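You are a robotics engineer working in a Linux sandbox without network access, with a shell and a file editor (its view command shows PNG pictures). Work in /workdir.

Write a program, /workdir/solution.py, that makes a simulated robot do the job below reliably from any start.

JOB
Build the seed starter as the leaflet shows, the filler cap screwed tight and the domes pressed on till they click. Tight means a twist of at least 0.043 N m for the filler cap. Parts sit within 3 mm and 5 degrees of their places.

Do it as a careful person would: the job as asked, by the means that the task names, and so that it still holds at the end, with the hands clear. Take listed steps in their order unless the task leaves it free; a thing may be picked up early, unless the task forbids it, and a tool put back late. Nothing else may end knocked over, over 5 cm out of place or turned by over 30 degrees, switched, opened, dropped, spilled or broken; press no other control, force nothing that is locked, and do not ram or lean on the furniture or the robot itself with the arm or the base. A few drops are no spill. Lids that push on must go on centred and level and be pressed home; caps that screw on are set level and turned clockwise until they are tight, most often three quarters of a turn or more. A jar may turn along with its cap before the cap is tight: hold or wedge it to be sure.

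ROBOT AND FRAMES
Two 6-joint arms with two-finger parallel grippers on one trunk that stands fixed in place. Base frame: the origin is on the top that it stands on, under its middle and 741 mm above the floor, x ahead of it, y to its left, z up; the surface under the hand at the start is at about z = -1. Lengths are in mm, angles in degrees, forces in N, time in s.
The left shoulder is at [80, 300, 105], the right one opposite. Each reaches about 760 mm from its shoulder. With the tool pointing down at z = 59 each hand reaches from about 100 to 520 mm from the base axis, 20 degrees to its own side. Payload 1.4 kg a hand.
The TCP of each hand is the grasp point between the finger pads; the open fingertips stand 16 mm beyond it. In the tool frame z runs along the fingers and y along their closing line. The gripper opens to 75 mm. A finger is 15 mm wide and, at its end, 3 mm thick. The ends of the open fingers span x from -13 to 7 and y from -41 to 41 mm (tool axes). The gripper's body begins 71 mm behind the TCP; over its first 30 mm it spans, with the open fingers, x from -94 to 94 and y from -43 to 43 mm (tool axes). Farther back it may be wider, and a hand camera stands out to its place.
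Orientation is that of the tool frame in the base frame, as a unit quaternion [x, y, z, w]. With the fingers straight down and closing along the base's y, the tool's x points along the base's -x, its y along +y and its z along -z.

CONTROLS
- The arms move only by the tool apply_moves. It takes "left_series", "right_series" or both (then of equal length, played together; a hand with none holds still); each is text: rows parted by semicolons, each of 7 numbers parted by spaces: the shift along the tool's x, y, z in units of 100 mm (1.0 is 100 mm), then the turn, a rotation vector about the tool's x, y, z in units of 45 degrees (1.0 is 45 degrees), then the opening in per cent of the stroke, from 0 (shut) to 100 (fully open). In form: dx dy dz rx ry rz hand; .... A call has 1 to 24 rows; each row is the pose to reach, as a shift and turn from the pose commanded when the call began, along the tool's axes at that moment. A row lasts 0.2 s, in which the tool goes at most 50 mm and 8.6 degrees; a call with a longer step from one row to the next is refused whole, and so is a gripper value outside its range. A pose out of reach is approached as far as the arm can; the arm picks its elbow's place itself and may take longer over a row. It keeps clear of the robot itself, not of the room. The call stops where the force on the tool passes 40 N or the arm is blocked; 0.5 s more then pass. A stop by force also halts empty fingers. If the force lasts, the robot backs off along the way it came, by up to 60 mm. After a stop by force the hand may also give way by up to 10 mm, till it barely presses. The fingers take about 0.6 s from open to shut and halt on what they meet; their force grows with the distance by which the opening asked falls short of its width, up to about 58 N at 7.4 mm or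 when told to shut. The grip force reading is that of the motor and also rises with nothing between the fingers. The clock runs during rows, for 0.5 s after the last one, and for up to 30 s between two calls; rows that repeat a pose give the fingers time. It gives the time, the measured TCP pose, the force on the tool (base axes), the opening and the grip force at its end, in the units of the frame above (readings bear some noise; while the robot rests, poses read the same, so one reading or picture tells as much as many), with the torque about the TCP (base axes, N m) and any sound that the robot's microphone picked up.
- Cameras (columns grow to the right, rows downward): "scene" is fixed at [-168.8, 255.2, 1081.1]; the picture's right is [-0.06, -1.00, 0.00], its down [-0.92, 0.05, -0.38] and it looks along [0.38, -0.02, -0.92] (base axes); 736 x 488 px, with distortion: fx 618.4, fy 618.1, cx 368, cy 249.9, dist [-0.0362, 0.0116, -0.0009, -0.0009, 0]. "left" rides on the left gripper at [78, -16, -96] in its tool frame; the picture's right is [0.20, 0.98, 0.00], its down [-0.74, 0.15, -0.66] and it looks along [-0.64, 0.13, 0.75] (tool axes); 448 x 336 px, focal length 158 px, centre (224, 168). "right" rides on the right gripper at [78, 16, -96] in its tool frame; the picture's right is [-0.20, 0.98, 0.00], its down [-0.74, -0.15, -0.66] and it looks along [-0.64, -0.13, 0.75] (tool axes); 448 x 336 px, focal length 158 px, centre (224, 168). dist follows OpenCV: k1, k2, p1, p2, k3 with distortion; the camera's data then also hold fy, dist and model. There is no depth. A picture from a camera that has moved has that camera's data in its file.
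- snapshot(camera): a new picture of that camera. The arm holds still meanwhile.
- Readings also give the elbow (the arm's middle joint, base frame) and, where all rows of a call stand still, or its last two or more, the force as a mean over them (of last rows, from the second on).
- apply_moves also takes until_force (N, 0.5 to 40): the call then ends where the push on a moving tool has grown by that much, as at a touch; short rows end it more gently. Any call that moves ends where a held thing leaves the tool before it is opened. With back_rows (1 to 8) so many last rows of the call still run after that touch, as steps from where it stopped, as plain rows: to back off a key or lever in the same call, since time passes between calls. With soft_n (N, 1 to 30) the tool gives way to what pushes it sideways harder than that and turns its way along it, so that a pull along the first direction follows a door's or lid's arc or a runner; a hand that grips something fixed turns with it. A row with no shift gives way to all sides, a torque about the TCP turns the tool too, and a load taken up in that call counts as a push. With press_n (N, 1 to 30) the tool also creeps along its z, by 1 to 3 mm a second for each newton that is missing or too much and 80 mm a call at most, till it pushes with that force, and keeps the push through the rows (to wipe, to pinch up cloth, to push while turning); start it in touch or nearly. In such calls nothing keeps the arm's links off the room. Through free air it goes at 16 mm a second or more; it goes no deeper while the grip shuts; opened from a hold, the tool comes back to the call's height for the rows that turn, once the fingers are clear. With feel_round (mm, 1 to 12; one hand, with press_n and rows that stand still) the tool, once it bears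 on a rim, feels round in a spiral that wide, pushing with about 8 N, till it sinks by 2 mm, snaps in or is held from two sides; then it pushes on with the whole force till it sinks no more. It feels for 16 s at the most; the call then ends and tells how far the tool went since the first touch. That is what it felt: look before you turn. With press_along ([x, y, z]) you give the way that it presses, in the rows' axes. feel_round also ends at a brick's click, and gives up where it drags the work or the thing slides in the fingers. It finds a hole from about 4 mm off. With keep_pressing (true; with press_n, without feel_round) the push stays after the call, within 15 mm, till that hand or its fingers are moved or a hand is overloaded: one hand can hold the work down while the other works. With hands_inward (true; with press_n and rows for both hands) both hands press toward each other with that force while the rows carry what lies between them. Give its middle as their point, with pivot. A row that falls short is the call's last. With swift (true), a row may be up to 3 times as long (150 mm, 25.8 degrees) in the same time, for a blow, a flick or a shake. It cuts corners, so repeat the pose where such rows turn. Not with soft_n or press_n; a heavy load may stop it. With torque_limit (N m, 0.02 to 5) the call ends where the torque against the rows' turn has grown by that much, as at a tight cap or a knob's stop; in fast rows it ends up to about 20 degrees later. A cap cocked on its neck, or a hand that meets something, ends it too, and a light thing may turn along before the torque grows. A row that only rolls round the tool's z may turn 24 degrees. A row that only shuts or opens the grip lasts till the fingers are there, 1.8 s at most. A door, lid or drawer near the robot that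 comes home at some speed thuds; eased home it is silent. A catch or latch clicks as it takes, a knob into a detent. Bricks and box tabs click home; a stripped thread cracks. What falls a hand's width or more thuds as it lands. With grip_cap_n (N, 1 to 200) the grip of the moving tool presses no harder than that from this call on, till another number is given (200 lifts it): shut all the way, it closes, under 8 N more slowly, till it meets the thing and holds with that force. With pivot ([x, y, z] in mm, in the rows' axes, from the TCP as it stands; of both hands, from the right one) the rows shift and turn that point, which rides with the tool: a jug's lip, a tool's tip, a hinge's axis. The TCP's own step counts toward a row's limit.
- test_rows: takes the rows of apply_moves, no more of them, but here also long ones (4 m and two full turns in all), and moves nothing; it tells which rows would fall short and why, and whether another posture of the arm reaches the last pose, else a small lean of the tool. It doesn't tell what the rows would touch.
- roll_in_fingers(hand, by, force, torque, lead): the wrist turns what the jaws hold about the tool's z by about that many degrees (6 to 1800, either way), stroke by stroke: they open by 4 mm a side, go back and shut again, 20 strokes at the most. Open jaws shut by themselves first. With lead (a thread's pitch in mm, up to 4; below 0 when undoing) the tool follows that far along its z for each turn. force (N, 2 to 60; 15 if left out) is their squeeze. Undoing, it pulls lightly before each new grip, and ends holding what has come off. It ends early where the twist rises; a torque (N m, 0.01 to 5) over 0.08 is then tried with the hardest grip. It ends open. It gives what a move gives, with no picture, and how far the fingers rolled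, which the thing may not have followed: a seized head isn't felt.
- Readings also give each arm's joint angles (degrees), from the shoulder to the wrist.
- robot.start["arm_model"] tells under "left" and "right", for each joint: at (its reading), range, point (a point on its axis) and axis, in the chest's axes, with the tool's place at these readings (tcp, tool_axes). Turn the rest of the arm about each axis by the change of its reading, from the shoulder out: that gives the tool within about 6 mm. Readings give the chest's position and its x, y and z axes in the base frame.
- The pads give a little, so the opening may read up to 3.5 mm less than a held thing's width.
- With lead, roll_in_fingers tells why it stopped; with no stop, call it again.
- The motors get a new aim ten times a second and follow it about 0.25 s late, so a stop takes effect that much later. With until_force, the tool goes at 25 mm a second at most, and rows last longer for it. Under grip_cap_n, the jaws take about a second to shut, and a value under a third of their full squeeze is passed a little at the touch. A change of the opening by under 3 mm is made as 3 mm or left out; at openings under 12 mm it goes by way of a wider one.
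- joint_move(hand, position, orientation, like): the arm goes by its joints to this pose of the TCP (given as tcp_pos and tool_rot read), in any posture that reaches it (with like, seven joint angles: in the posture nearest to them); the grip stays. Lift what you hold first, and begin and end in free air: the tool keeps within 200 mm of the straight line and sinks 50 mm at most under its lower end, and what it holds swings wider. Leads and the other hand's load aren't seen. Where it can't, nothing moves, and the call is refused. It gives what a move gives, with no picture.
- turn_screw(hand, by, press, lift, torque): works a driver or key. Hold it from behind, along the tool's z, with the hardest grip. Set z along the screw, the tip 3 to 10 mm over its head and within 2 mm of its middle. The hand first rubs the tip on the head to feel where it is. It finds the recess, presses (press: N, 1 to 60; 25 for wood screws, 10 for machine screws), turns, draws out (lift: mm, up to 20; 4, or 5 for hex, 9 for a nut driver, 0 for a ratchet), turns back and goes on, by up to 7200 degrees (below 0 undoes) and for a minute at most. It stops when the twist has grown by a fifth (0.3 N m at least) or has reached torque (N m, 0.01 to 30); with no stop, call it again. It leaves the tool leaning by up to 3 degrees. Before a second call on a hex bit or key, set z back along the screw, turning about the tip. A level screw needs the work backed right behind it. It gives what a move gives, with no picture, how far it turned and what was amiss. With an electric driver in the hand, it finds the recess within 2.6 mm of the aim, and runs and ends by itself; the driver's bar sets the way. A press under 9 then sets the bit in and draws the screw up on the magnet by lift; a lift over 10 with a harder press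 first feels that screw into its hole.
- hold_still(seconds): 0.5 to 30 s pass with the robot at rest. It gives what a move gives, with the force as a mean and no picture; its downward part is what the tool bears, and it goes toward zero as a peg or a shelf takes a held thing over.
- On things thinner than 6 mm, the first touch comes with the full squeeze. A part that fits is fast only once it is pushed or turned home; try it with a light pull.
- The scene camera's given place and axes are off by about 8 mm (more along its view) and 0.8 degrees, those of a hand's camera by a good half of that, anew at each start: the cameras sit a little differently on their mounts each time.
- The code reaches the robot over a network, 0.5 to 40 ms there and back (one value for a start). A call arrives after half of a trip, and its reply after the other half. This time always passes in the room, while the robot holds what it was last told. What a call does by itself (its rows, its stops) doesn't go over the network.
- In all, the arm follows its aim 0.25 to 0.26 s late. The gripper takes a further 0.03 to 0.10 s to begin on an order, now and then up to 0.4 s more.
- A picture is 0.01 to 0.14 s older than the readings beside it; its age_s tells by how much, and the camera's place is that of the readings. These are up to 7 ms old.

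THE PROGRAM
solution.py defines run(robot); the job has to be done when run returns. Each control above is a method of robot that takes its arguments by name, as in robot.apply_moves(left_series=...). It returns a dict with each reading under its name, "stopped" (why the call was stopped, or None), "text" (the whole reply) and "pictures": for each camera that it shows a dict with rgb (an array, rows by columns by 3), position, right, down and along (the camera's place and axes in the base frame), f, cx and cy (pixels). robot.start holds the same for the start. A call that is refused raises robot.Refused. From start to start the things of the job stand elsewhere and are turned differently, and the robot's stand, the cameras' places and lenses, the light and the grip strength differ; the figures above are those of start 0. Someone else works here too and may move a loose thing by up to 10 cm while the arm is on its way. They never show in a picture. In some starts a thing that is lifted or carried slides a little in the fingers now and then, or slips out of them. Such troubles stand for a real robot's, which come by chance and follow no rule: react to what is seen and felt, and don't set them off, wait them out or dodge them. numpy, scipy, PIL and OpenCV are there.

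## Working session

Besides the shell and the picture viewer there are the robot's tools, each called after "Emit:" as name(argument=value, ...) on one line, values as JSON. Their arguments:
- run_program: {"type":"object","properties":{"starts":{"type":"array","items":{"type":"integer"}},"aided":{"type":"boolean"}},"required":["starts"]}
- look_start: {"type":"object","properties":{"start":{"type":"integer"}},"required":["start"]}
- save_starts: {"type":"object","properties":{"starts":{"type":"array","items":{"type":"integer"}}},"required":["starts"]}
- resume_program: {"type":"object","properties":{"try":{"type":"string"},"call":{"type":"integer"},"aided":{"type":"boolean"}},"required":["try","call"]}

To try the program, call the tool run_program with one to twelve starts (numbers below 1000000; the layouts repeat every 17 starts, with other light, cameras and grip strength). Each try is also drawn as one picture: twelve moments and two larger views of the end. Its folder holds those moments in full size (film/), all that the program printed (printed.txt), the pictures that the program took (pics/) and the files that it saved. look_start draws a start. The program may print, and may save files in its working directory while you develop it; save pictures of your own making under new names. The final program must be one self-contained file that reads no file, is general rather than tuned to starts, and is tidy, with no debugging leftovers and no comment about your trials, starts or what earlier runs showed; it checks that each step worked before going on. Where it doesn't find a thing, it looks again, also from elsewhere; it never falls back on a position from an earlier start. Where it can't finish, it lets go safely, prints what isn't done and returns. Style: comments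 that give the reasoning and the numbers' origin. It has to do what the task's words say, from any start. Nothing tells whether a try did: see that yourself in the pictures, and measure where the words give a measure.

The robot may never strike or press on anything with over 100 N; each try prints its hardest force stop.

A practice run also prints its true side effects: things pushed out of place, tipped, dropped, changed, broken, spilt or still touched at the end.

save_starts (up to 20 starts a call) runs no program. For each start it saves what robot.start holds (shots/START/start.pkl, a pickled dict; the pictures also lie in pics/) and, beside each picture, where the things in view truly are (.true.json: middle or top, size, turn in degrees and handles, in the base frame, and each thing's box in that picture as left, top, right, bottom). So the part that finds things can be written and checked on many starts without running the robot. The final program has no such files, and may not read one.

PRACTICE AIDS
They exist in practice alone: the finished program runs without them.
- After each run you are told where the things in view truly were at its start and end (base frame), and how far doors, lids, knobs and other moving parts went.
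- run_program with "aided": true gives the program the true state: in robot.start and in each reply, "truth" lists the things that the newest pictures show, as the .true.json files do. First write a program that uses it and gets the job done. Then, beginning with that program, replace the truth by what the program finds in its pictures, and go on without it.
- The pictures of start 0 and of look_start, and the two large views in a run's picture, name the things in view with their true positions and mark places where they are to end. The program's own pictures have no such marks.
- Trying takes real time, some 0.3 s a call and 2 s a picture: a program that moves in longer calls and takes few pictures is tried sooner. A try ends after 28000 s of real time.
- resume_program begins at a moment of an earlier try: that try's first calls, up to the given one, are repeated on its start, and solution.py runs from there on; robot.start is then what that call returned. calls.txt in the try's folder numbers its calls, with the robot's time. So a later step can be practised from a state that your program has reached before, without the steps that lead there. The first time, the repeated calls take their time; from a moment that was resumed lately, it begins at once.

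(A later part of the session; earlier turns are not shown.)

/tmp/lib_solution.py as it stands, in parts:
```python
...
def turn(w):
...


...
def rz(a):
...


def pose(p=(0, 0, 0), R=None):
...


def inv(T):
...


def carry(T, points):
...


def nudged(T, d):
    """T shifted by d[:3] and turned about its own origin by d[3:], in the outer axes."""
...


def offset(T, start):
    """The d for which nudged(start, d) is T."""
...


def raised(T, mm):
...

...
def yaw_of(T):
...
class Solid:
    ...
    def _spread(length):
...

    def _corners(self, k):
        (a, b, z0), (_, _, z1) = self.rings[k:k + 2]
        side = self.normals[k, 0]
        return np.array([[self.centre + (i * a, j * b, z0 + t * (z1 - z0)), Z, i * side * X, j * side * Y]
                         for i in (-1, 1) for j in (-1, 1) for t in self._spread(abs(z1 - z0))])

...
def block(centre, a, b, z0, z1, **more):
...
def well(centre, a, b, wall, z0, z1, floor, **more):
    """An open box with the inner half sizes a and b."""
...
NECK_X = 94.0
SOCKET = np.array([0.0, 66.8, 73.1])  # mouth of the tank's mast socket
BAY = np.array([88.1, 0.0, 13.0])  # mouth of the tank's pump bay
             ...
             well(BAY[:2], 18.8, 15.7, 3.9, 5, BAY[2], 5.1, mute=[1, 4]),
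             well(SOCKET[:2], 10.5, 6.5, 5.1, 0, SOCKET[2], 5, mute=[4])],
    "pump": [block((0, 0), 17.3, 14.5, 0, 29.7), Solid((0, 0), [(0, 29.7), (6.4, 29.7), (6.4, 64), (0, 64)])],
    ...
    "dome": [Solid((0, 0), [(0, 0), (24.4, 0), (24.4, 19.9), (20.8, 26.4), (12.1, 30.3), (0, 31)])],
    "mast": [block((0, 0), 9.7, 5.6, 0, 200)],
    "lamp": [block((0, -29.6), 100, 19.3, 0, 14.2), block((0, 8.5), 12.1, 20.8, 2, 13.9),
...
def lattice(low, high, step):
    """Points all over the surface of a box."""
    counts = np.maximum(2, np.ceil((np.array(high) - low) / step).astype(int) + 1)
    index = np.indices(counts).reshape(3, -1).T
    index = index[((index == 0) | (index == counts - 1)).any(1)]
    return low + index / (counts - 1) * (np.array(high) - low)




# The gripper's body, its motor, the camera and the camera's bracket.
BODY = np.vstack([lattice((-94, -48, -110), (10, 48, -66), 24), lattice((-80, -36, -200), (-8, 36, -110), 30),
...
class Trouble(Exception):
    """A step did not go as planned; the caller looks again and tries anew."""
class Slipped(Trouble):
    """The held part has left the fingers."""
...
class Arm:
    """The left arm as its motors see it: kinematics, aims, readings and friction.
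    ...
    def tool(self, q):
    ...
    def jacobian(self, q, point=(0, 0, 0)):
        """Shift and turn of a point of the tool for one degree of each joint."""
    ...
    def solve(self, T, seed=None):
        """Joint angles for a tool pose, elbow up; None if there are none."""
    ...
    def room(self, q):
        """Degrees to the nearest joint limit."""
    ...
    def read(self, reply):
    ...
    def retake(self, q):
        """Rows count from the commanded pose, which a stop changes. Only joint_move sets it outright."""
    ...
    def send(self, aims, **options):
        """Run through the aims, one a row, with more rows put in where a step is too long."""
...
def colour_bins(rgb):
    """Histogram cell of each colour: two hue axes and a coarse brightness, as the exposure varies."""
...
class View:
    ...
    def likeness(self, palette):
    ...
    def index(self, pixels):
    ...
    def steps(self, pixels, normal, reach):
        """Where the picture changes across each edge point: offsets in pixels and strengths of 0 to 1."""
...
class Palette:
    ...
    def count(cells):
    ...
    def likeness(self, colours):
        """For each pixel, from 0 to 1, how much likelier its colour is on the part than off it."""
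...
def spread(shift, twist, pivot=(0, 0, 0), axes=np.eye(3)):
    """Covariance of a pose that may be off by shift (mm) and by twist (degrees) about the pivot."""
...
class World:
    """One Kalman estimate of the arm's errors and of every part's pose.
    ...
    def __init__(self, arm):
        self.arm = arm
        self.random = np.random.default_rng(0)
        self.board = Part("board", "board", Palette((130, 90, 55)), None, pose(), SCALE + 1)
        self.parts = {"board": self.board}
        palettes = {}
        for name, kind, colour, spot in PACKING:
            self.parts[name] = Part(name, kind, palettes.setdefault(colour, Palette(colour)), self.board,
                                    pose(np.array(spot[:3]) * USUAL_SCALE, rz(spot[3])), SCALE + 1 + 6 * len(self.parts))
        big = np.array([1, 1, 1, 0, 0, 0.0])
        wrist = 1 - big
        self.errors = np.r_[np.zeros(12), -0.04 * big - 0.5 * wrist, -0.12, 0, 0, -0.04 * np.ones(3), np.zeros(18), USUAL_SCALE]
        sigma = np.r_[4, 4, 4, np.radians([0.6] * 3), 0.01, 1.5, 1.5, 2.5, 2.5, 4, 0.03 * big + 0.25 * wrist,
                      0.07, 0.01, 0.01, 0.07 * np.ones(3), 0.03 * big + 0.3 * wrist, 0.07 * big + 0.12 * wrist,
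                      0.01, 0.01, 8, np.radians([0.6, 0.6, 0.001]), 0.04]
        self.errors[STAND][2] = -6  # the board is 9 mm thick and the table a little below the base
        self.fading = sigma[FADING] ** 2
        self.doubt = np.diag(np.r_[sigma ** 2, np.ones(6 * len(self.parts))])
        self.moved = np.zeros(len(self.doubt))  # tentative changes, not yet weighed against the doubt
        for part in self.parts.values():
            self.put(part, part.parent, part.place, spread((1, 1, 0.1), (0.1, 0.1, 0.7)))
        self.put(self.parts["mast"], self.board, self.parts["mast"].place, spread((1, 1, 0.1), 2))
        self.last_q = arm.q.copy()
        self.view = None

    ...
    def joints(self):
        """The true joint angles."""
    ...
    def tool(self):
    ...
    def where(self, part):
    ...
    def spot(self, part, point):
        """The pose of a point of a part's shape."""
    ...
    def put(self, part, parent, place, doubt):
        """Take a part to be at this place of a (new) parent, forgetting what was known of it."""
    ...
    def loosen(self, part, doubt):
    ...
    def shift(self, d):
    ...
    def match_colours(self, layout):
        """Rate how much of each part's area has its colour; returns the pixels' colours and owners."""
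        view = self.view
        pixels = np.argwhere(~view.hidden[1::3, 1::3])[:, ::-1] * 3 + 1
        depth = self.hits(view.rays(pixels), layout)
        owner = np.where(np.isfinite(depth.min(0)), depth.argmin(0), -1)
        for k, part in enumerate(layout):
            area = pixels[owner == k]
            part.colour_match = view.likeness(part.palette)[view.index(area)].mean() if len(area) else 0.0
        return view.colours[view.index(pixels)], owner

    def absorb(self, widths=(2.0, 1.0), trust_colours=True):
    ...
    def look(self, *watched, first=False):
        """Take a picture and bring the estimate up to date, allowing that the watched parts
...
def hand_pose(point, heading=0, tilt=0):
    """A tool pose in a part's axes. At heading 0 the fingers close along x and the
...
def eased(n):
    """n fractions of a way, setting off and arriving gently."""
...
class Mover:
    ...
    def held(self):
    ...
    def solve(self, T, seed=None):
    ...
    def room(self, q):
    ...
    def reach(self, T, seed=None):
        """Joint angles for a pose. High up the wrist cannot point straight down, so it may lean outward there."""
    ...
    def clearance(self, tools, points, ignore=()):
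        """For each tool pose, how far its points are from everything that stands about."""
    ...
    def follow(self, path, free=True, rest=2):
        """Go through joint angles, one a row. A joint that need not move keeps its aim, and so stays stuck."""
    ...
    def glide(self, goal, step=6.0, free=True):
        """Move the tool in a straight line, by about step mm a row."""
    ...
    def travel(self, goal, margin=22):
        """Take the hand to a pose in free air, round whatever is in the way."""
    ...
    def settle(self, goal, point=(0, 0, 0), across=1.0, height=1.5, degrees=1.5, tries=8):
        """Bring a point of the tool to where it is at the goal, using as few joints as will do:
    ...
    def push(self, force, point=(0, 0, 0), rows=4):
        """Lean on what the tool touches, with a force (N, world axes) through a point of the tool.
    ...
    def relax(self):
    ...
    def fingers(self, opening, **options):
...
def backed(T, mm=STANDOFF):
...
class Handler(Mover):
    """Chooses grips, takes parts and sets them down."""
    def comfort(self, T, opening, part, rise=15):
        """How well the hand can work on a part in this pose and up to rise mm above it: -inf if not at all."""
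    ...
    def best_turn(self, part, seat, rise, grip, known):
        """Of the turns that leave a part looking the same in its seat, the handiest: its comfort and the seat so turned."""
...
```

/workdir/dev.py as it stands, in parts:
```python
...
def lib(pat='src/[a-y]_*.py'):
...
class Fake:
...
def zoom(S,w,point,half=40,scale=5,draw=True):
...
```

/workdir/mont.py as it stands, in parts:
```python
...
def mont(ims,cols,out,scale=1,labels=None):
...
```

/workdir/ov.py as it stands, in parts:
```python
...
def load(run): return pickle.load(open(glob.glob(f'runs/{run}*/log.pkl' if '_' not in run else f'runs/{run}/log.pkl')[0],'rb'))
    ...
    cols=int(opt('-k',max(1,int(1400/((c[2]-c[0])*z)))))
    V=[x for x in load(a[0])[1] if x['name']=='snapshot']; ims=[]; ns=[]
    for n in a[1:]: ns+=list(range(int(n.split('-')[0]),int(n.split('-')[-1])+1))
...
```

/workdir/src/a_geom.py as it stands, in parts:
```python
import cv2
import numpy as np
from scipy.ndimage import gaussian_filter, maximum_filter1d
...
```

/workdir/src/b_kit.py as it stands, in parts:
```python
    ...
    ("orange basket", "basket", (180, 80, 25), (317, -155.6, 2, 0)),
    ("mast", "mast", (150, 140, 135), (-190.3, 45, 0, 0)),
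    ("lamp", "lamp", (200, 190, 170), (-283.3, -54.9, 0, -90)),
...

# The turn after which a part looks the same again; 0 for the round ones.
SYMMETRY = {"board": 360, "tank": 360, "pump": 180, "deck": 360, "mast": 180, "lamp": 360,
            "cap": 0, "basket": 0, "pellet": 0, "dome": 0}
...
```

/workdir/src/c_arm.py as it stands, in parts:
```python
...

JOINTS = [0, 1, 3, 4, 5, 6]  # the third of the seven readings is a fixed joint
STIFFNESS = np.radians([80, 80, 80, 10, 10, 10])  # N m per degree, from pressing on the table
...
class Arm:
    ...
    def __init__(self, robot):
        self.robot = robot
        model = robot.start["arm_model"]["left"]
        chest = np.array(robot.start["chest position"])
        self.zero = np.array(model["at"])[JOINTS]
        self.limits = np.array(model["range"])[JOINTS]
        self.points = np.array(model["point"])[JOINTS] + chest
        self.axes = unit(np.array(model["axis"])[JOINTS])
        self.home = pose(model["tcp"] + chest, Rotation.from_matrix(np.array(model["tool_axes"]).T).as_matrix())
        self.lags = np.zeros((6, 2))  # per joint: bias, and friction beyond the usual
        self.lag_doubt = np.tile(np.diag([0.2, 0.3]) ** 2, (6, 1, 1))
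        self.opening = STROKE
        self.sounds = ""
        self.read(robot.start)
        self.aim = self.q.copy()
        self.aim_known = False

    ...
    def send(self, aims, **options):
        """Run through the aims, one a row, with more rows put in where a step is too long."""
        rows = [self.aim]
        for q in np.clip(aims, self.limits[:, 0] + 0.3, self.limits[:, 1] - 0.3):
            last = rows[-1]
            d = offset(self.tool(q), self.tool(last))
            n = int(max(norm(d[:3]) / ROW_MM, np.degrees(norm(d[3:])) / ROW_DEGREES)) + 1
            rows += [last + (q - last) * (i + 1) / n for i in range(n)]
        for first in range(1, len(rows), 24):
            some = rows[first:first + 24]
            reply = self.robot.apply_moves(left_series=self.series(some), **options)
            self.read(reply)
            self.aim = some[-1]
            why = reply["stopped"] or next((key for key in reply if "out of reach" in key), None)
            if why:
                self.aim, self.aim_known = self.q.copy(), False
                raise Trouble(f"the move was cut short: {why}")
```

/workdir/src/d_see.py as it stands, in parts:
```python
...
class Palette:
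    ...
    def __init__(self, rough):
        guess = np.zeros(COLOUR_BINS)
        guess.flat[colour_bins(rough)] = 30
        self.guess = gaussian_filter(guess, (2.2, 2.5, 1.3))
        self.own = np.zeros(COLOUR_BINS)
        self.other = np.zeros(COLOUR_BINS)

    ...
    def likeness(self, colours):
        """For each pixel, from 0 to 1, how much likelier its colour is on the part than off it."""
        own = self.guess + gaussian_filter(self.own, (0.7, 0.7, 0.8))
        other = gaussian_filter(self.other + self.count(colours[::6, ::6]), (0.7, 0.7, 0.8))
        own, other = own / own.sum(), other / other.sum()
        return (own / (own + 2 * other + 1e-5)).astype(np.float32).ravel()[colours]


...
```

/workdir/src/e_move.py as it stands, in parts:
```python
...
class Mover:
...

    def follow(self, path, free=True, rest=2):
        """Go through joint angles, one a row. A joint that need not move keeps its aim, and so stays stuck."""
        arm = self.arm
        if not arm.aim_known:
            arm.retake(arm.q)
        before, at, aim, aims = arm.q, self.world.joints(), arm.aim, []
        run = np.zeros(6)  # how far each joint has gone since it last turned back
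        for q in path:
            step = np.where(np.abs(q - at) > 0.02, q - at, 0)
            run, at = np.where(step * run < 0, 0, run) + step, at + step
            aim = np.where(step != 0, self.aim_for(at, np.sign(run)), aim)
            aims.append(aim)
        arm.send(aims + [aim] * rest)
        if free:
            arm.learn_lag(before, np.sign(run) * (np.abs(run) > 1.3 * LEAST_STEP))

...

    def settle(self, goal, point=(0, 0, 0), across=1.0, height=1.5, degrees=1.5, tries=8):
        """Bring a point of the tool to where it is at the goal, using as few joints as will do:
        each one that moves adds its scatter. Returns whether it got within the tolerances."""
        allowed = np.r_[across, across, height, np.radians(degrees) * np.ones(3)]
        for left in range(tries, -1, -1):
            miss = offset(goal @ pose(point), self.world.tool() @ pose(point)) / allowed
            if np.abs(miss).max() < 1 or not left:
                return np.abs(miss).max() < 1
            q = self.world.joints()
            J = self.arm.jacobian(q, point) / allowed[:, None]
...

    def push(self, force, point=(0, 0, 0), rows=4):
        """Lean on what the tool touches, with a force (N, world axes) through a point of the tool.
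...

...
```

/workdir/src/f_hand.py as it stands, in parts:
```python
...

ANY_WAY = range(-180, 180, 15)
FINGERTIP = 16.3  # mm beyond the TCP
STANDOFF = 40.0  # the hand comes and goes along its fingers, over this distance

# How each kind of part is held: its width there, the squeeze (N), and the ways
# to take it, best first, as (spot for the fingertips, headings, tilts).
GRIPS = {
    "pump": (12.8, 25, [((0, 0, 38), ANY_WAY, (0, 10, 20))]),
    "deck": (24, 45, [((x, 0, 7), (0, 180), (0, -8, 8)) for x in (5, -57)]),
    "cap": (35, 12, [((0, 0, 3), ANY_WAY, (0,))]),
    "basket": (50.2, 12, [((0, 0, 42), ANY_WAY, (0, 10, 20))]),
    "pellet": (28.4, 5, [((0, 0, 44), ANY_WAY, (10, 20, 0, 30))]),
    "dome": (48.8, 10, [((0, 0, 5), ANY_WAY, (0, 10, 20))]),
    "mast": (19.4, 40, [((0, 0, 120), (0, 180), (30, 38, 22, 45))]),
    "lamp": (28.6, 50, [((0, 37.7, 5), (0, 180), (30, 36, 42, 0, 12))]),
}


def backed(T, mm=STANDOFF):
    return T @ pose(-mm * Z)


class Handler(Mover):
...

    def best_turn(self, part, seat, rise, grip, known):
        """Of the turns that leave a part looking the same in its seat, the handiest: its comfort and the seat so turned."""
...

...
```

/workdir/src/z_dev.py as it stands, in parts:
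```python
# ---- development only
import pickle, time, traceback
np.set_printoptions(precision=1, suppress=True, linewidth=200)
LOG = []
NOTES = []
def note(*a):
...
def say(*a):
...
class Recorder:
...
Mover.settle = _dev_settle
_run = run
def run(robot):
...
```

```bash
cd /workdir && python - <<'E'
import re
def sub(f,a,b,n=1):
    s=open(f).read(); assert s.count(a)>=1,(f,a); open(f,'w').write(s.replace(a,b) if n==0 else s.replace(a,b,n))
open('ed.py','w').write('''def sub(f,a,b,n=1):
    import glob
    f=glob.glob(f'src/{f}_*.py')[0] if len(f)==1 else f
    s=open(f).read(); assert s.count(a)==n or (n==0 and a in s),(f,s.count(a),a); open(f,'w').write(s.replace(a,b))
def cut(f,a,b,new):
    """replace from the start of a up to the start of b (None: the end)"""
    import glob
    f=glob.glob(f'src/{f}_*.py')[0] if len(f)==1 else f
    s=open(f).read(); assert s.count(a)==1,(f,s.count(a),a); i=s.index(a); j=len(s) if b is None else s.index(b,i+1); open(f,'w').write(s[:i]+new+s[j:])
''')
from ed import *
sub('b','SOCKET = np.array([0.0, 66.8, 73.1])','SOCKET = np.array([0.0, 66.6, 73.1])')
sub('b','well(SOCKET[:2], 10.5, 6.5, 5.1,','well(SOCKET[:2], 10.6, 6.6, 5,')
sub('b','block((0, 0), 9.7, 5.6, 0, 200)','block((0, 0), 10, 6, 0, 200)')
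sub('b','''    return low + index / (counts - 1) * (np.array(high) - low)




''','''    return low + index / (counts - 1) * (np.array(high) - low)


''')
E
cat > t3.py <<'E'
from dev import *
from ov import load
S=lib('src/[a-f]_*.py')
start,L=load('015_start1')
r=Fake(start); a=S.Arm(r); w=S.World(a); n=0
w.put(w.board,None,S.pose((345,375,0),S.rz(-90)),S.spread((25,50,.01),(.01,.01,5)))
m=w.parts['mast']; ims=[]
d6=lambda d: np.r_[d[:3],np.degrees(d[3:])]
for i,x in enumerate(L[:50]):
    if x['name']!='snapshot':
        a.read(x['o'])
        if i==19:
            a.aim=a.q; p0=S.inv(w.tool())@w.where(m); w.put(m,S.HAND,p0.copy(),S.spread((1.5, 0.3, 0.7), (0.7, 1.5, 1.5), -p0[:3, 3]))
        continue
    a.aim=x['aim']; r.next=x['o']; w.look(first=not n); n+=1
    if n>7: print(n,w.scale,d6(S.offset(m.place,p0)) if m.in_hand else d6(S.offset(m.place,S.pose(np.array((-190.3,45,0))*w.scale))),m.edge_match,m.colour_match,(S.inv(w.spot(w.parts['tank'],S.SOCKET))@w.where(m))[:3,3])
    if n in(9,10,11): ims+=[zoom(S,w,w.spot(m,(0,0,z))[:3,3],30,6) for z in (0,120,185)]
mont(ims,3,'v/a.png')
E
python t3.py
```

```text
8 0.9785420227162064 [ 0.64 -0.31 -0.01 -0.15 -0.26 -0.26] 0.6498974868137531 0.6354868 [-185.68  -21.75  -71.33]
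9 0.9783252228297193 [ 0.75 -0.01 -0.03 -0.17 -0.2   0.42] 0.6893413229351746 0.6296602 [-185.57  -21.46  -71.25]
10 0.978120494504429 [-0.6   0.92  4.69  0.55 -1.12  0.62] 0.7603192870485808 0.6506531 [-184.91  -20.56  -27.19]
11 0.977838730875109 [-2.56  1.39 14.73  1.73 -3.02  2.24] 0.7288430550147017 0.41951823 [-0.07  9.86  2.54]
12 0.9780043932999908 [-0.75  1.04 12.29  1.29 -1.45  0.9 ] 0.7893262111625691 0.4834868 [ -0.78   6.97 -12.3 ]
13 0.9780827388636357 [12.15 -0.63  5.11 -1.52  4.77 -5.25] 0.8631571684775844 0.5294134 [  1.36  -3.39 -18.91]
14 0.9778136802937737 [25.17  1.08  0.65 -2.76 10.32 -5.42] 0.8238689836843598 0.5176029 [ -7.08   8.56 -15.6 ]
```

View /workdir/v/a.png

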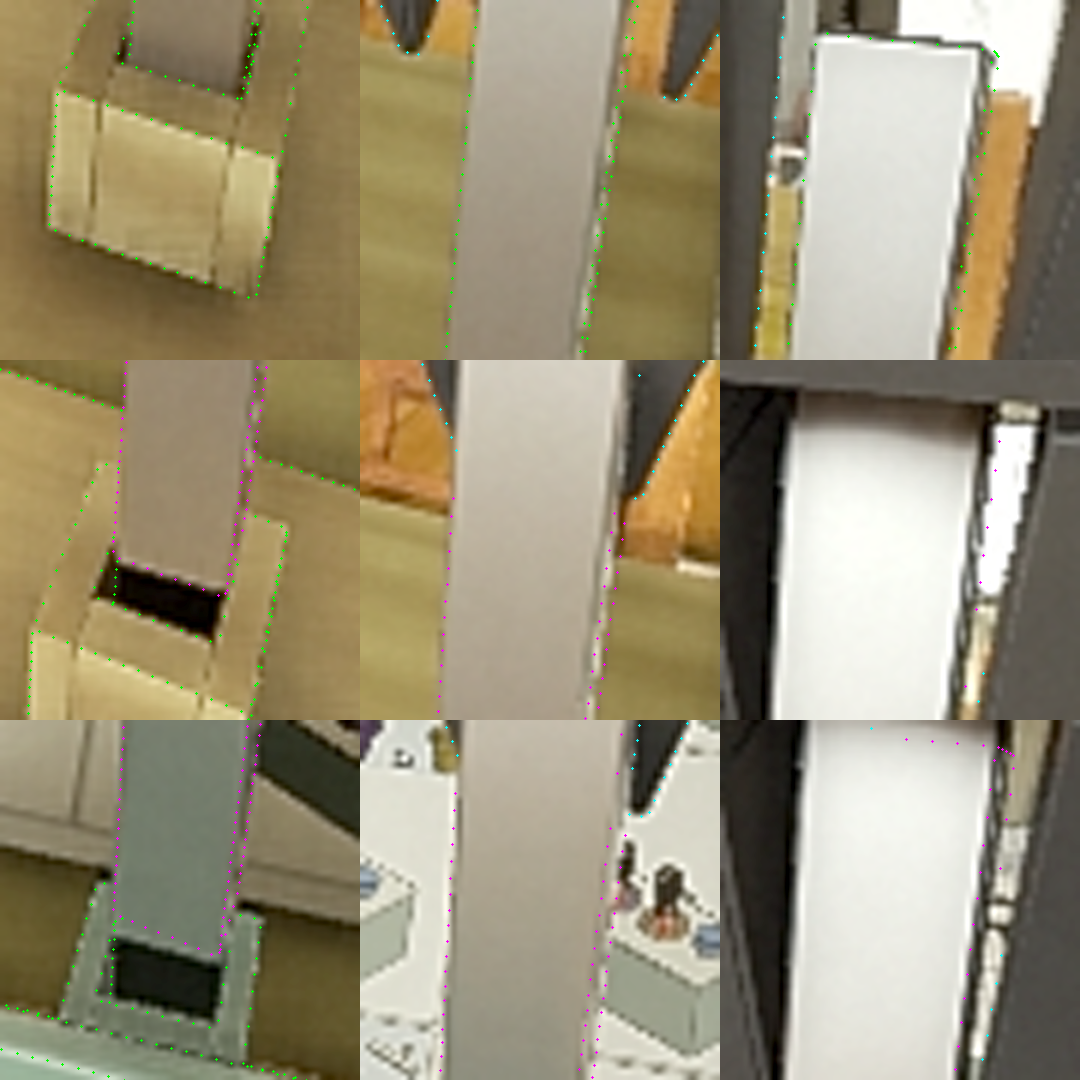

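```bash
cd /workdir && python ov.py 015_start4 10 11 15 22 -z 1.5 -k 2
```

```text
(no output)
```

View /workdir/v/a.png

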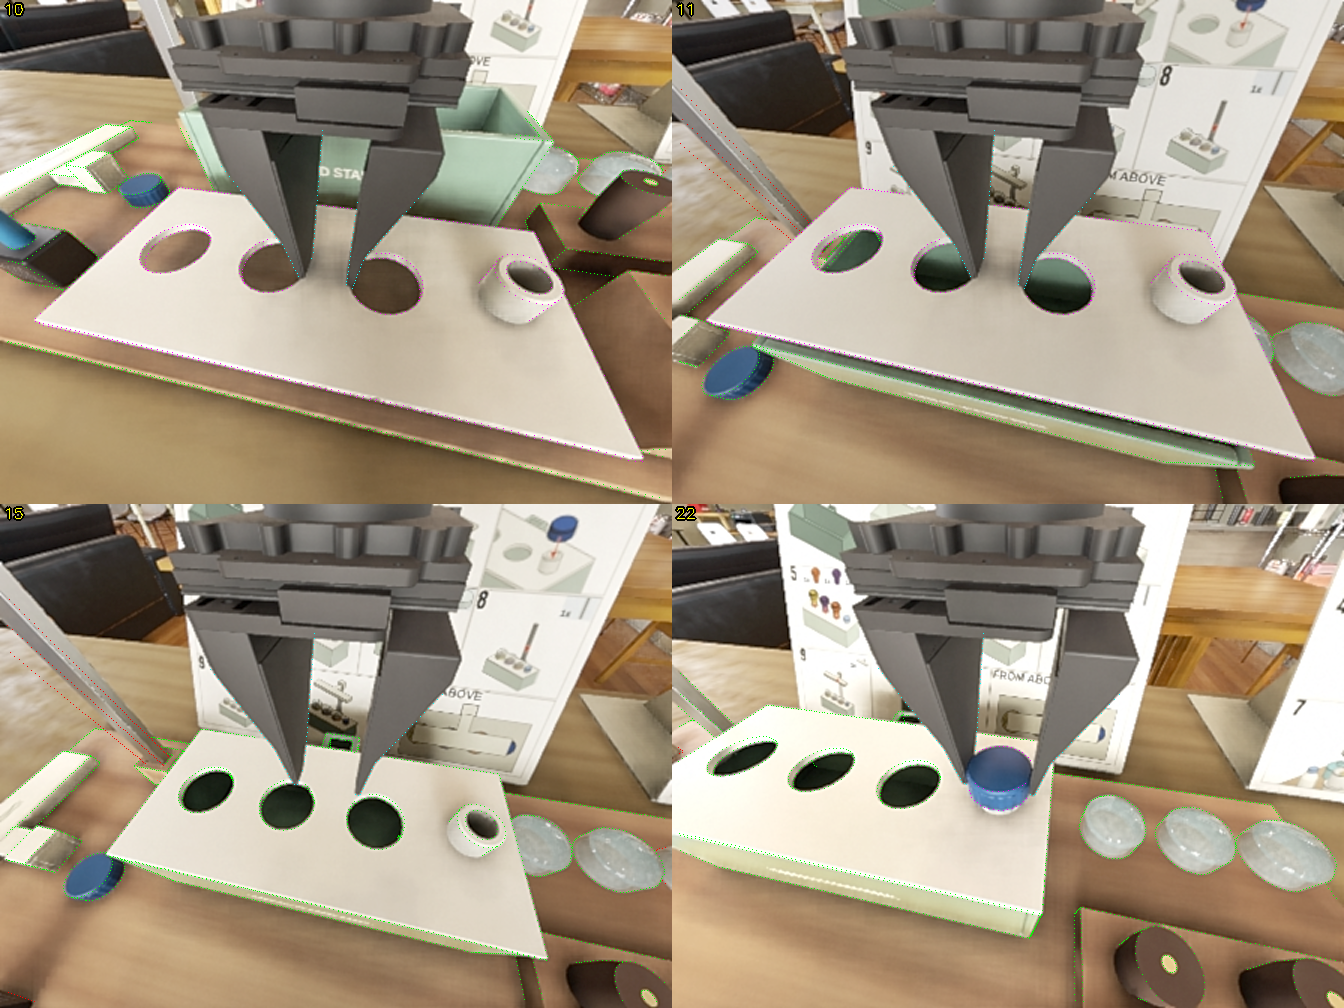

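```bash
cd /workdir && python - <<'E'
from ed import *
sub('a','for t in self._spread(abs(z1 - z0))])','for t in self._spread(min(abs(z1 - z0), 40))])')
sub('a','''    def _corners(self, k):
''','''    def _corners(self, k):
        """The upright edges. Long ones get no more points than short ones, or they would outvote the ends."""
''')
sub('d','''        self.put(self.parts["mast"], self.board, self.parts["mast"].place, spread((1, 1, 0.1), 2))
''','')
sub('d','''            part.colour_match = view.likeness(part.palette)[view.index(area)].mean() if len(area) else 0.0
''','''            part.colour_match = view.likeness(part.palette)[view.index(area)].mean() if len(area) else 0.0
        self.parts["mast"].colour_match = 1.0  # polished: it takes on the colours around it
''')
E
python t3.py
cat > t4.py <<'E'
from dev import *
from ov import load
S=lib('src/[a-f]_*.py')
start,L=load('015_start1')
lay=np.load('layouts.npy')
for s in range(17):
    m=S.Handler(Fake(start)); w=m.world; cx,cy,z,yaw,k=lay[s]; k*=240/250
    T=S.pose((cx,cy,0),S.rz(yaw))@S.pose((0,-11.6*k,0)); w.errors[38]=-z
    out=[]
    for h in (73+8+145,205+21+8):
        out.append(next((t for t in range(0,60) if m.room(m.solve(T@S.hand_pose((0,66.6*k,h*k),0,t)))>5),None))
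    print(s,lay[s],out)
E
python t4.py
```

```text
8 0.9785279372087672 [ 0.18 -0.36 -0.01  0.01 -0.01  0.18] 0.6901958405752745 1.0 [-186.15  -21.8   -71.32]
9 0.9782978037628887 [ 0.39 -0.07 -0.04  0.    0.    0.5 ] 0.6978194968621027 1.0 [-185.93  -21.54  -71.26]
10 0.9783901290518539 [-0.67  0.27  1.64 -0.45 -1.75 -0.95] 0.8312086926643328 1.0 [-184.58  -22.05  -24.51]
11 0.9781724808108444 [-13.75   1.92  18.3    1.36  -8.83   2.47] 0.6044547540910357 1.0 [-0.62 21.35  5.11]
12 0.9783264788861483 [-0.77 -0.52 12.47  0.86 -2.95 -0.78] 0.7269703684744764 1.0 [  0.42   7.   -12.5 ]
13 0.9784061936787766 [12.42 -1.38  5.55 -1.44  4.27 -5.63] 0.8599131210109155 1.0 [  1.7   -3.46 -19.47]
14 0.9781506492087321 [26.46  0.21 -0.08 -2.86 10.75 -6.09] 0.8554866894399492 1.0 [ -6.71   7.   -15.84]
0 [363.77 316.43   7.63 -94.11   1.  ] [19, 20]
1 [372.94 428.86   7.7  -87.22   1.02] [22, 24]
2 [359.85 430.8    2.84 -85.66   1.04] [22, 23]
3 [346.17 442.67  -0.28 -82.96   0.99] [18, 20]
4 [400.23 316.83   3.17 -96.13   1.04] [22, 24]
5 [320.67 383.69   7.62 -85.02   1.  ] [17, 19]
6 [360.18 343.78   1.96 -90.85   0.98] [17, 18]
7 [343.17 388.73   8.16 -88.72   1.04] [21, 22]
8 [358.41 319.95   3.21 -94.33   1.02] [19, 20]
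9 [349.37 336.09   5.58 -89.1    0.97] [17, 18]
10 [342.86 332.61   0.86 -90.17   0.97] [15, 17]
11 [348.65 422.46   3.61 -83.76   1.02] [20, 21]
12 [355.93 432.21   6.15 -86.62   0.98] [20, 21]
13 [356.93 411.01   6.71 -86.63   1.03] [21, 23]
14 [352.75 330.49   6.24 -94.3    1.02] [19, 21]
15 [376.77 336.11   8.67 -92.17   1.01] [20, 22]
16 [373.93 406.22   3.19 -87.27   1.03] [22, 23]
```

```bash
cd /workdir && python - <<'E'
from ed import *
sub('d','''        self.parts["mast"].colour_match = 1.0  # polished: it takes on the colours around it
''','')
sub('d','''        guess = np.zeros(COLOUR_BINS)
        guess.flat[colour_bins(rough)] = 30
''','''        self.polished = rough is None  # then it takes on the colours around it, which tell nothing
        guess = np.zeros(COLOUR_BINS)
        guess.flat[colour_bins(rough or (0, 0, 0))] = 30
''')
sub('d','''        own = self.guess + gaussian''','''        if self.polished:
            return np.full(colours.shape, 0.5, np.float32)
        own = self.guess + gaussian''')
sub('b','("mast", "mast", (150, 140, 135),','("mast", "mast", None,')
sub('b','''# The turn after which''','''# The leaflet's steps in their order: the part, what it goes on, and its seat there.
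BASKETS = ("yellow basket", "purple basket", "orange basket")
STEPS = [("pump", "tank", (BAY[0], 0, 5.1)), ("deck", "tank", (0, 0, 67.2)), ("cap", "deck", (NECK_X, 0, 19.5))]
STEPS += [(name, "deck", (x, 0, -28.2)) for name, x in zip(BASKETS, HOLES)]
STEPS += [(f"pellet {i + 1}", name, (0, 0, 3.7)) for i, name in enumerate(BASKETS)]
STEPS += [(f"dome {i + 1}", name, (0, 0, 48.8)) for i, name in enumerate(BASKETS)]
STEPS += [("mast", "tank", (0, SOCKET[1], 5)), ("lamp", "mast", (0, -LAMP_SLEEVE[1], 176))]

# The turn after which''')

# arm: slip detection
sub('c','''        self.opening = STROKE
''','''        self.opening = STROKE
        self.least_gap = -np.inf  # while something is held: under this the fingers have lost it
''')
sub('c','''            if why:
                self.aim, self.aim_known = self.q.copy(), False
                raise Trouble(f"the move was cut short: {why}")
''','''            if why:
                self.aim, self.aim_known = self.q.copy(), False
            if self.gap < self.least_gap or "left the tool" in str(why):
                raise Slipped("it has slipped from the fingers")
            if why:
                raise CutShort(f"the move was cut short: {why}")
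''')
sub('c','''JOINTS = [''','''class CutShort(Trouble):
    """The robot has stopped a move."""


JOINTS = [''')
sub('e','def follow(self, path, free=True, rest=2):','def follow(self, path, free=True, rest=2, **options):')
sub('e','arm.send(aims + [aim] * rest)','arm.send(aims + [aim] * rest, **options)')
cut('e','    def settle(','    def push(','''    def settle(self, goal, point=(0, 0, 0), across=1.0, height=1.5, degrees=1.5, tries=8, short=0):
        """Bring a point of the tool to where it is at the goal, using as few joints as will do:
        each one that moves adds its scatter. Returns whether it got within the tolerances.
        With short, it stops so much higher, on the arc along which a dip reaches the goal."""
        scaled = np.diag(1 / np.r_[across, across, height, np.radians(degrees) * np.ones(3)])
        if short:
            arc = self.arm.jacobian(self.world.joints(), point)[:, 1]
            scaled[:2, 2] = -arc[:2] / arc[2] / across
            goal = nudged(goal @ pose(point), short * arc / arc[2]) @ inv(pose(point))
        for left in range(tries, -1, -1):
            miss = scaled @ offset(goal @ pose(point), self.world.tool() @ pose(point))
            if np.abs(miss).max() < 1 or not left:
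                return np.abs(miss).max() < 1
            q = self.world.joints()
            J = scaled @ self.arm.jacobian(q, point)
            options = []
            for chosen in np.indices([2] * 6).reshape(6, -1).T[1:]:
                step = np.linalg.lstsq(J * chosen, miss, rcond=None)[0] * chosen
                remains = (miss - J @ step) ** 2 + (J * J) @ (chosen * SCATTER ** 2)
                options.append(((remains ** 2).sum(), step))
            step = min(options, key=lambda option: option[0])[1]
            # A step too small to break a joint loose is taken with a run-up.
            run_up = np.sign(step) * 1.7 * LEAST_STEP * (np.abs(step) < 1.3 * LEAST_STEP)
            self.follow([q - run_up] * (3 if run_up.any() else 0) + [q + step])

    def nudge(self, shift, point, joints):
        """Shift a point of the tool along some world axes ({axis: mm}) by as many joints.
        The other joints stay stuck, so they add no scatter."""
        q, step = self.world.joints(), np.zeros(6)
        step[joints] = np.linalg.solve(self.arm.jacobian(q, point)[np.ix_(list(shift), joints)], list(shift.values()))
        self.follow([q + t * step for t in eased(5)], free=False)

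    def dip(self, mm, point):
        self.nudge({2: -mm}, point, [1])

''')
cut('f','ANY_WAY = ','def backed','''ANY_WAY = range(-180, 180, 15)
FINGERTIP = 16.3  # mm beyond the TCP
STANDOFF = 40.0  # the hand comes and goes along its fingers, over this distance

# How each kind of part is held: the squeeze (N), and the ways to take it, best
# first, as (width, spot for the fingertips, headings, tilts). Tall parts need
# a tilt, as the wrist cannot point straight down so high up. The deck is held
# by the web between two holes.
GRIPS = {
    "pump": (25, [(12.8, (0, 0, 38), ANY_WAY, (0, 10, 20))]),
    "deck": (45, [(24, (x, 0, 7), (0, 180), (0, -8, 8)) for x in (5, -57)]),
    "cap": (12, [(35, (0, 0, 3), ANY_WAY, (0,))]),
    "basket": (12, [(50, (0, 0, 42), ANY_WAY, (0, 10, 20))]),
    "pellet": (5, [(28.3, (0, 0, 44), ANY_WAY, (10, 20, 0, 30))]),
    "dome": (16, [(49, (0, 0, 5), ANY_WAY, (0, 10, 20))]),
    "mast": (50, [(20, (0, 0, 130), (0, 180), (28, 34))]),
    "lamp": (50, [(29, LAMP_SLEEVE + 4 * Z, (0,), (36,))] + [(38.6, (x, -29.6, 3), (-90, 90), (0, 12)) for x in (-32, 32)]),
}
Grip = namedtuple("Grip", "tool width")  # the tool's pose in the part's axes, and the part's width there


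''')
cut('f','    def best_turn(',None,'''    def best_turn(self, part, seat, grip, known):
        """Of the turns that leave a part looking the same in its seat, the handiest: its comfort and the seat so turned."""
        options = []
        for angle in range(0, 360, SYMMETRY[part.kind] or 15):
            turned = seat @ pose(R=rz(angle))
            key = tuple((turned @ grip.tool).round(2).ravel())
            if key not in known:
                known[key] = self.comfort(turned @ grip.tool, grip.width + 8, part, 5)
            options.append((known[key], turned))
        return max(options, key=lambda option: option[0])

    def best_grip(self, part, source, seat):
        """The grip that best takes a part from the source to the seat, after its merit."""
        best, known = (-np.inf, None), {}
        for i, (width, spot, headings, tilts) in enumerate(GRIPS[part.kind][1]):
            for k, tilt in enumerate(tilts):
                for heading in headings:
                    grip = Grip(hand_pose(np.array(spot) * self.world.scale + FINGERTIP * Z, heading, tilt),
                                width * self.world.scale)
                    merit = self.comfort(source @ grip.tool, grip.width + 14, part) - 3 * i - k
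                    if merit > -np.inf:
                        merit += self.best_turn(part, seat, grip, known)[0]
                    if merit > best[0]:
                        best = merit, grip
        return best

    def look_at(self, part):
        self.world.look(part)
        if not part.seen:
            part.lost = True
            raise Trouble(f"the {part.name} is not where it was")

    def shut_on(self, width, squeeze):
        self.fingers(0, grip_cap_n=squeeze)
        # The pads give by up to 3.5 mm.
        if not -4 < self.arm.gap - width < 2.5:
            raise Trouble(f"the fingers have closed to {self.arm.gap:.0f} mm, not {width:.0f} mm")
        self.arm.least_gap = self.arm.gap - 3.5

    def open_by(self, mm):
        self.arm.least_gap = -np.inf
        self.fingers(self.arm.gap + mm)

    def take(self, part, grip, rise):
        """Grip a part, lift it by rise mm and make sure that it is in the hand."""
        world = self.world
        self.arm.opening = grip.width + 14
        self.travel(backed(world.where(part) @ grip.tool))
        self.look_at(part)
        self.glide(backed(world.where(part) @ grip.tool, 20))
        self.look_at(part)
        self.settle(backed(world.where(part) @ grip.tool, 20), across=2, height=3, degrees=2, tries=2)
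        self.glide(world.where(part) @ grip.tool, free=False)
        self.settle(world.where(part) @ grip.tool, across=1.2, height=1.5, tries=3)
        place = inv(world.tool()) @ world.where(part)
        self.shut_on(grip.width, GRIPS[part.kind][0])
        # The closing fingers centre the part between them.
        place[1, 3] -= carry(place, grip.tool[:3, 3])[1]
        world.put(part, HAND, place, spread((1.5, 0.3, 0.7), (0.7, 1.5, 1.5), -place[:3, 3]))
        self.glide(raised(world.tool(), rise), free=False)
        world.look()

    def let_go(self, parent, place):
        """Leave the held part at a place on its new parent, and draw the hand back."""
        self.relax()
        self.world.put(self.held, parent, place, spread((0.6, 0.6, 0.2), (0.1, 0.1, 0.3)))
        self.open_by(9)
        self.glide(backed(self.world.tool()), free=False)
''')
sub('a','import cv2\n','from collections import namedtuple\n\nimport cv2\n')
sub('b','"pump": 180,','"pump": 360,')
E
cat > src/g_job.py <<'E'
# ---------------------------------------------------------------- the job

HOVER = 7.0  # mm over a mouth while aiming: corrections with a run-up dip by up to 5 mm
PROBE = 5.0  # mm by which a part is first let into its mouth; if it lands on the rim, that is under 10 N
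# For each kind: how far over its seat it enters the mouth, how far in it is
# let go or pressed on, the lift that frees it from the board, and the play (mm
# and degrees of turn) within which it is aimed.
Fit = namedtuple("Fit", "depth lowered lift play twist")
FITS = {
    "pump": Fit(7.9, 7.9, 25, 0.6, 1.0),
    "deck": Fit(7.8, 7.8, 25, 0.5, 0.25),
    "cap": Fit(12.7, 8.3, 25, 0.5, 5),
    "basket": Fit(40.4, 40.4, 52, 2.0, 5),
    "pellet": Fit(51.4, 41, 30, 1.5, 5),
    "dome": Fit(6.3, 2.7, 25, 0.5, 5),
    "mast": Fit(68.1, 68.1, 50, 0.35, 1.0),
    "lamp": Fit(24, 24, 30, 1.0, 1.0),
}
# Where a part is tried next if it has landed on the rim, in mm along the line
# of sight, along which the camera judges worst, and across it.
RETRIES = [(0, 0), (0, 0), (0.8, 0), (-0.8, 0), (0, 0.6), (0, -0.6), (1.7, 0), (-1.7, 0)]
# Views that between them show the whole board: the hand's spot on it, heading and tilt.
VIEWS = [((0, -100, 140), 70, 0), ((130, -90, 125), 10, 20), ((190, -90, 110), -70, 0),
         ((40, -90, 120), -90, 0), ((-130, -110, 115), -30, 15), ((-200, -110, 105), 50, 0)]
PITCH = 3.0  # mm that the cap sinks in a turn


class Builder(Handler):
    """Goes through the leaflet's steps."""

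    def survey(self):
        world = self.world
        self.arm.retake(self.arm.solve(pose((380, 292, 135), DOWN)))
        self.follow([self.reach(pose((250, 340, 160), DOWN))])
        world.put(world.board, None, pose((345, 375, 0), rz(-90)), spread((25, 50, 0.01), (0.01, 0.01, 5)))
        world.look(first=True)
        for view in VIEWS:
            self.travel(world.where(world.board) @ hand_pose(*view), 30)
            world.look()

    def look(self):
        return self.world.look(self.world.parts["tank"])

    def nose(self):
        """The point of the held part that goes in first, in tool axes."""
        return carry(self.held.place, LAMP_SLEEVE * self.world.scale * (self.held.kind == "lamp"))

    def height_over(self, goal):
        """How far the held part's nose is above where it would be at a tool pose."""
        return (carry(self.world.tool(), self.nose()) - carry(goal, self.nose()))[2]

    def insert(self, part, parent, seat):
        """Lower the held part into its mouth, trying again where it lands on the rim."""
        world, fit = self.world, FITS[part.kind]

        def at(height):
            return raised(world.where(parent) @ seat, fit.depth * world.scale + height) @ inv(part.place)

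        self.travel(at(22))
        self.look()
        for along, across in RETRIES:
            sight = world.tool()[:3, 1]
            aside = pose(along * np.cross(sight, Z) + across * sight)
            if part.kind == "lamp":
                self.hook(lambda: aside @ aside @ at(0))
            else:
                self.probe(lambda: aside @ at(0), fit)
            self.look()
            note('probe', self.height_over(at(0)), self.arm.force)  # dev
            if self.height_over(at(0)) < 2.3 - min(PROBE, fit.lowered):
                break
            self.dip(-HOVER, self.nose())
        else:
            raise Trouble(f"the {part.name} does not go in")
        if fit.lowered > 15:
            self.glide(at(-fit.lowered * world.scale - 1), step=4, free=False)
        left = self.height_over(at(-fit.lowered * world.scale))
        if left > -1:
            self.dip(left + 3, self.nose())
        note('lowered', self.height_over(at(0)) / world.scale, self.arm.force)  # dev
        return at

    def probe(self, goal, fit):
        self.glide(raised(goal(), HOVER))
        for _ in range(2 if fit.play < 1 else 1):
            self.look()
            self.settle(goal(), self.nose(), fit.play, 2.5, (1.5, 1.5, fit.twist), short=HOVER)
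        self.dip(self.height_over(goal()) + PROBE, self.nose())

    def hook(self, goal):
        world = self.world
        axes = world.where(world.parts["tank"])[:3, :3]
        corner = np.array([10.6, 6.6, 0]) * world.scale

        def leaning(shift, share=1):
            pivot = pose(carry(goal(), self.nose()) + axes @ corner, axes)
            return pivot @ pose(shift, turn(np.radians([-12, 8, 0]) * share)) @ inv(pivot) @ goal()

        self.probe(lambda: leaning((4, 4, -1)), FITS["lamp"])
        note('touch', inv(pose(R=axes))[:3, :3] @ (carry(world.tool(), self.nose()) - carry(goal(), self.nose())), self.arm.force)  # dev
        slide = axes @ (-8, -8, 0)
        self.nudge({0: slide[0], 1: slide[1]}, self.nose(), [0, 3])
        note('slid', inv(pose(R=axes))[:3, :3] @ (carry(world.tool(), self.nose()) - carry(goal(), self.nose())), self.arm.force)  # dev
        self.glide(leaning((-1, -1, -8), 0.5), step=3, free=False)
        note('half', inv(pose(R=axes))[:3, :3] @ (carry(world.tool(), self.nose()) - carry(goal(), self.nose())), self.arm.force)  # dev
        self.glide(leaning((0, 0, -10), 0), step=3, free=False)

    def press(self, part):
        """Push a dome down, harder and harder, till it clicks."""
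        for force in (10, 15, 20, 25, 30, 35):
            if "snap" in self.arm.sounds:
                return
            self.push(-force * Z, self.nose())
            note('press', force, self.arm.force)  # dev
        if "snap" not in self.arm.sounds:
            raise Trouble(f"the {part.name} has not clicked")

    def swing(self, axis, degrees, sink=0, **options):
        """Turn the hand about an upright axis, clockwise from above."""
        start, q, path = inv(axis) @ self.world.tool(), self.world.joints(), []
        for t in np.linspace(0, 1, 2 + int(abs(degrees) / 6))[1:]:
            q = self.reach(axis @ pose(-t * sink * Z, rz(-t * degrees)) @ start, q)
            path.append(q)
        self.follow(path, free=False, **options)

    def screw(self, cap, deck, seat):
        world = self.world
        width = GRIPS["cap"][1][0][0] * world.scale
        world.put(cap, deck, raised(seat, 4.4), spread((0.3, 0.3, 1), 0.1))
        for stroke in range(7):
            for k in range(4):
                if self.arm.q[5] > -75:
                    self.swing(world.where(cap), 35, PITCH * 35 / 360)
                    note('turn', stroke, self.arm.q[5], (inv(world.tool()) @ world.where(cap))[:3, 3], self.arm.force, self.arm.moment * 100, self.arm.gap)  # dev
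            self.relax()
            self.open_by(12)
            world.loosen(cap, spread((0.01, 0.01, 1.5), 0.01))
            self.look()
            self.swing(world.where(cap), self.arm.q[5] - 70)
            self.look()
            note('cap', cap.place[:3, 3] / world.scale, yaw_of(world.parts['tank'].place), world.parts['tank'].place[:3, 3])  # dev
            heading = yaw_of(inv(world.where(cap)) @ world.tool()) + 90
            self.settle(world.where(cap) @ hand_pose(14 * Z, heading) @ pose(3 * X), across=1.0, height=2, degrees=(1.5, 1.5, 5), tries=5)
            self.shut_on(width, GRIPS["cap"][0])
        self.relax()
        self.open_by(12)
        self.glide(backed(world.tool()), free=False)

    def turn_round(self, part, goal):
        """Set a part down on a free spot of the board, turned so that it can be taken the way its goal needs."""
        world, best = self.world, (-np.inf,)
        points = part.points * world.scale
        for x in range(-250, 0, 40):
            for y in range(-130, 30, 35):
                for angle in (-15, 10, 35):
                    place = pose(np.array((x, y, 0)) * world.scale, rz(angle))
                    spot = world.where(world.board) @ place
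                    if self.clearance([raised(spot, 15)], points, [part])[0] > 14:
                        onward = self.best_grip(part, spot, goal)[0]
                        if onward > best[0]:
                            merit, grip = self.best_grip(part, world.where(part), spot)
                            best = max(best, (min(merit + 5, onward), grip, place), key=lambda option: option[0])
        if best[0] == -np.inf:
            raise Trouble(f"there is no way to take the {part.name}")
        _, grip, place = best
        note('turn round', best[0], place[:2, 3], yaw_of(place), grip.tool[:3, 3])  # dev
        self.take(part, grip, 25)
        self.travel(raised(world.where(world.board) @ place, 15) @ inv(part.place))
        self.look()
        self.glide(raised(world.where(world.board) @ place, -3) @ inv(part.place), step=4, free=False)
        T = inv(world.where(world.board)) @ world.where(part)
        self.let_go(world.board, pose(T[:3, 3] * (1, 1, 0), rz(yaw_of(T))))

    def fit(self, name, parent, spot):
        world = self.world
        part, parent = world.parts[name], world.parts[parent]
        fit = FITS[part.kind]
        goal = raised(world.spot(parent, spot), (fit.depth - fit.lowered) * world.scale + 2)
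        if self.best_grip(part, world.where(part), goal)[1] is None:
            self.turn_round(part, goal)
        merit, grip = self.best_grip(part, world.where(part), goal)
        note('grip', merit, self.solve(world.where(part) @ grip.tool))  # dev
        self.take(part, grip, fit.lift)
        note('in hand', d6(offset(inv(part.place), grip.tool)), self.arm.gap)  # dev
        turned = self.best_turn(part, goal, Grip(inv(part.place), grip.width), {})[1]
        seat = pose(np.array(spot) * world.scale) @ inv(goal) @ turned
        self.arm.sounds = ""
        at = self.insert(part, parent, seat)
        if part.kind == "cap":
            self.screw(part, parent, seat)
        else:
            if part.kind == "dome":
                self.press(part)
            if part.kind in ("mast", "lamp"):  # dev
                for f in (8, 15):  # dev
                    self.push(-f * Z, self.nose()); note('push', f, self.height_over(at(0)) / world.scale, self.arm.force)  # dev
            self.let_go(parent, seat)
        self.look()
        say(name, part.seen, part.shown, part.edge_match, float(part.colour_match))  # dev


def run(robot):
    builder = Builder(robot)
    builder.survey()
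    for step in STEPS:
        builder.fit(*step)
E
python - <<'E'
from ed import *
cut('z','_run = run',None,'''STATES = {}
def _state(b):
    w, a = b.world, b.arm
    return pickle.dumps(dict(
        arm={k: v for k, v in vars(a).items() if k != 'robot'},
        world={k: v for k, v in vars(w).items() if k not in ('arm', 'board', 'parts', 'view')},
        job={k: v for k, v in vars(b).items() if k not in ('arm', 'world')},
        parts={n: ({k: v for k, v in vars(p).items() if k not in ('palette', 'solids', 'parent', 'box', 'points')}, getattr(p.parent, 'name', p.parent), {k: v for k, v in vars(p.palette).items() if k in ('own', 'other')}) for n, p in w.parts.items()}))
def _restore(b, blob):
    s = pickle.loads(blob); w = b.world
    vars(b.arm).update(s['arm']); vars(w).update(s['world']); vars(b).update(s['job'])
    for n, (v, parent, pal) in s['parts'].items():
        p = w.parts[n]; vars(p).update(v); p.parent = w.parts.get(parent, parent); vars(p.palette).update(pal)
if 'Builder' in globals():
    _survey, _fit = Builder.survey, Builder.fit
    def _dev_survey(b):
        if RESUME: _restore(b, zlib.decompress(SAVED[1][RESUME[1]][1])); b.skip = True
        else: _survey(b)
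    def _dev_fit(b, name, *a):
        if RESUME and name == RESUME[1]: b.skip = False
        if getattr(b, 'skip', False) or (ONLY and not any(o in name for o in ONLY)): return
        if name not in STATES: STATES[name] = (BASE + len(LOG), zlib.compress(_state(b)))
        note('=====', name, 'call', BASE + len(LOG))
        return _fit(b, name, *a)
    Builder.survey, Builder.fit = _dev_survey, _dev_fit
_run = run
def run(robot):
    global SAVED, BASE
    t = time.time(); r = Recorder(robot); BASE = 0
    if RESUME:
        SAVED = pickle.load(open(f'/workdir/runs/{RESUME[0]}/state.pkl', 'rb')); r.start = SAVED[0]; BASE = SAVED[1][RESUME[1]][0]
    try: _run(r)
    except Exception: say(traceback.format_exc()[-900:])
    finally:
        print(len(LOG), 'calls', sum(x['name'] == 'snapshot' for x in LOG), 'pics', round(time.time() - t), 's', 'cpu', round(time.process_time()))
        if type(robot).__name__ != 'Offline':
            pickle.dump((r.start, LOG), open('log.pkl', 'wb')); open('notes.txt', 'w').write('\\n'.join(NOTES) + '\\n')
            pickle.dump((r.start, STATES), open('state.pkl', 'wb'))
''')
sub('z','import pickle, time, traceback','import pickle, time, traceback, zlib')
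E
cat > mk.sh <<'E'
#!/bin/bash
# [RESUME="('run','step')"] [ONLY="['deck']"] mk.sh [extra files] : dev build
cd /workdir; (for f in src/[a-y]_*.py "$@" src/z_dev.py; do cat $f; echo; echo; done; echo "RESUME = ${RESUME:-None}"; echo "ONLY = ${ONLY:-None}") > solution.py; python -m py_compile solution.py
E
./mk.sh; python t3.py
```

```text
8 0.978513048722656 [ 0.17 -0.35 -0.01  0.01 -0.01  0.18] 0.6906913739316289 0.5 [-186.15  -21.8   -71.32]
9 0.9782843754637548 [ 0.39 -0.06 -0.04  0.    0.    0.5 ] 0.6979436900451136 0.5 [-185.93  -21.54  -71.26]
10 0.9780614699050962 [ 5.08  1.1   9.01  0.24 -0.54  0.93] 0.8141837338927603 0.5 [-185.17  -23.44  -33.81]
11 0.9779573601699635 [-0.82  1.15 12.7   0.26 -4.23  0.95] 0.7243176374054491 0.5 [-0.25  7.34  3.32]
12 0.9781082622541658 [-0.86  1.17 12.7   0.17 -4.15  0.71] 0.7055401063652762 0.5 [ -1.27   7.28 -12.64]
13 0.9781587741155287 [-0.03  1.4  13.3   2.03 -2.96  3.24] 0.7615553804725707 0.5 [ -0.54  11.29 -19.71]
14 0.9778684145442721 [22.37  1.21  4.27  0.32  7.61 -0.43] 0.7831228376239617 0.5 [ -7.46  12.98 -16.83]
```

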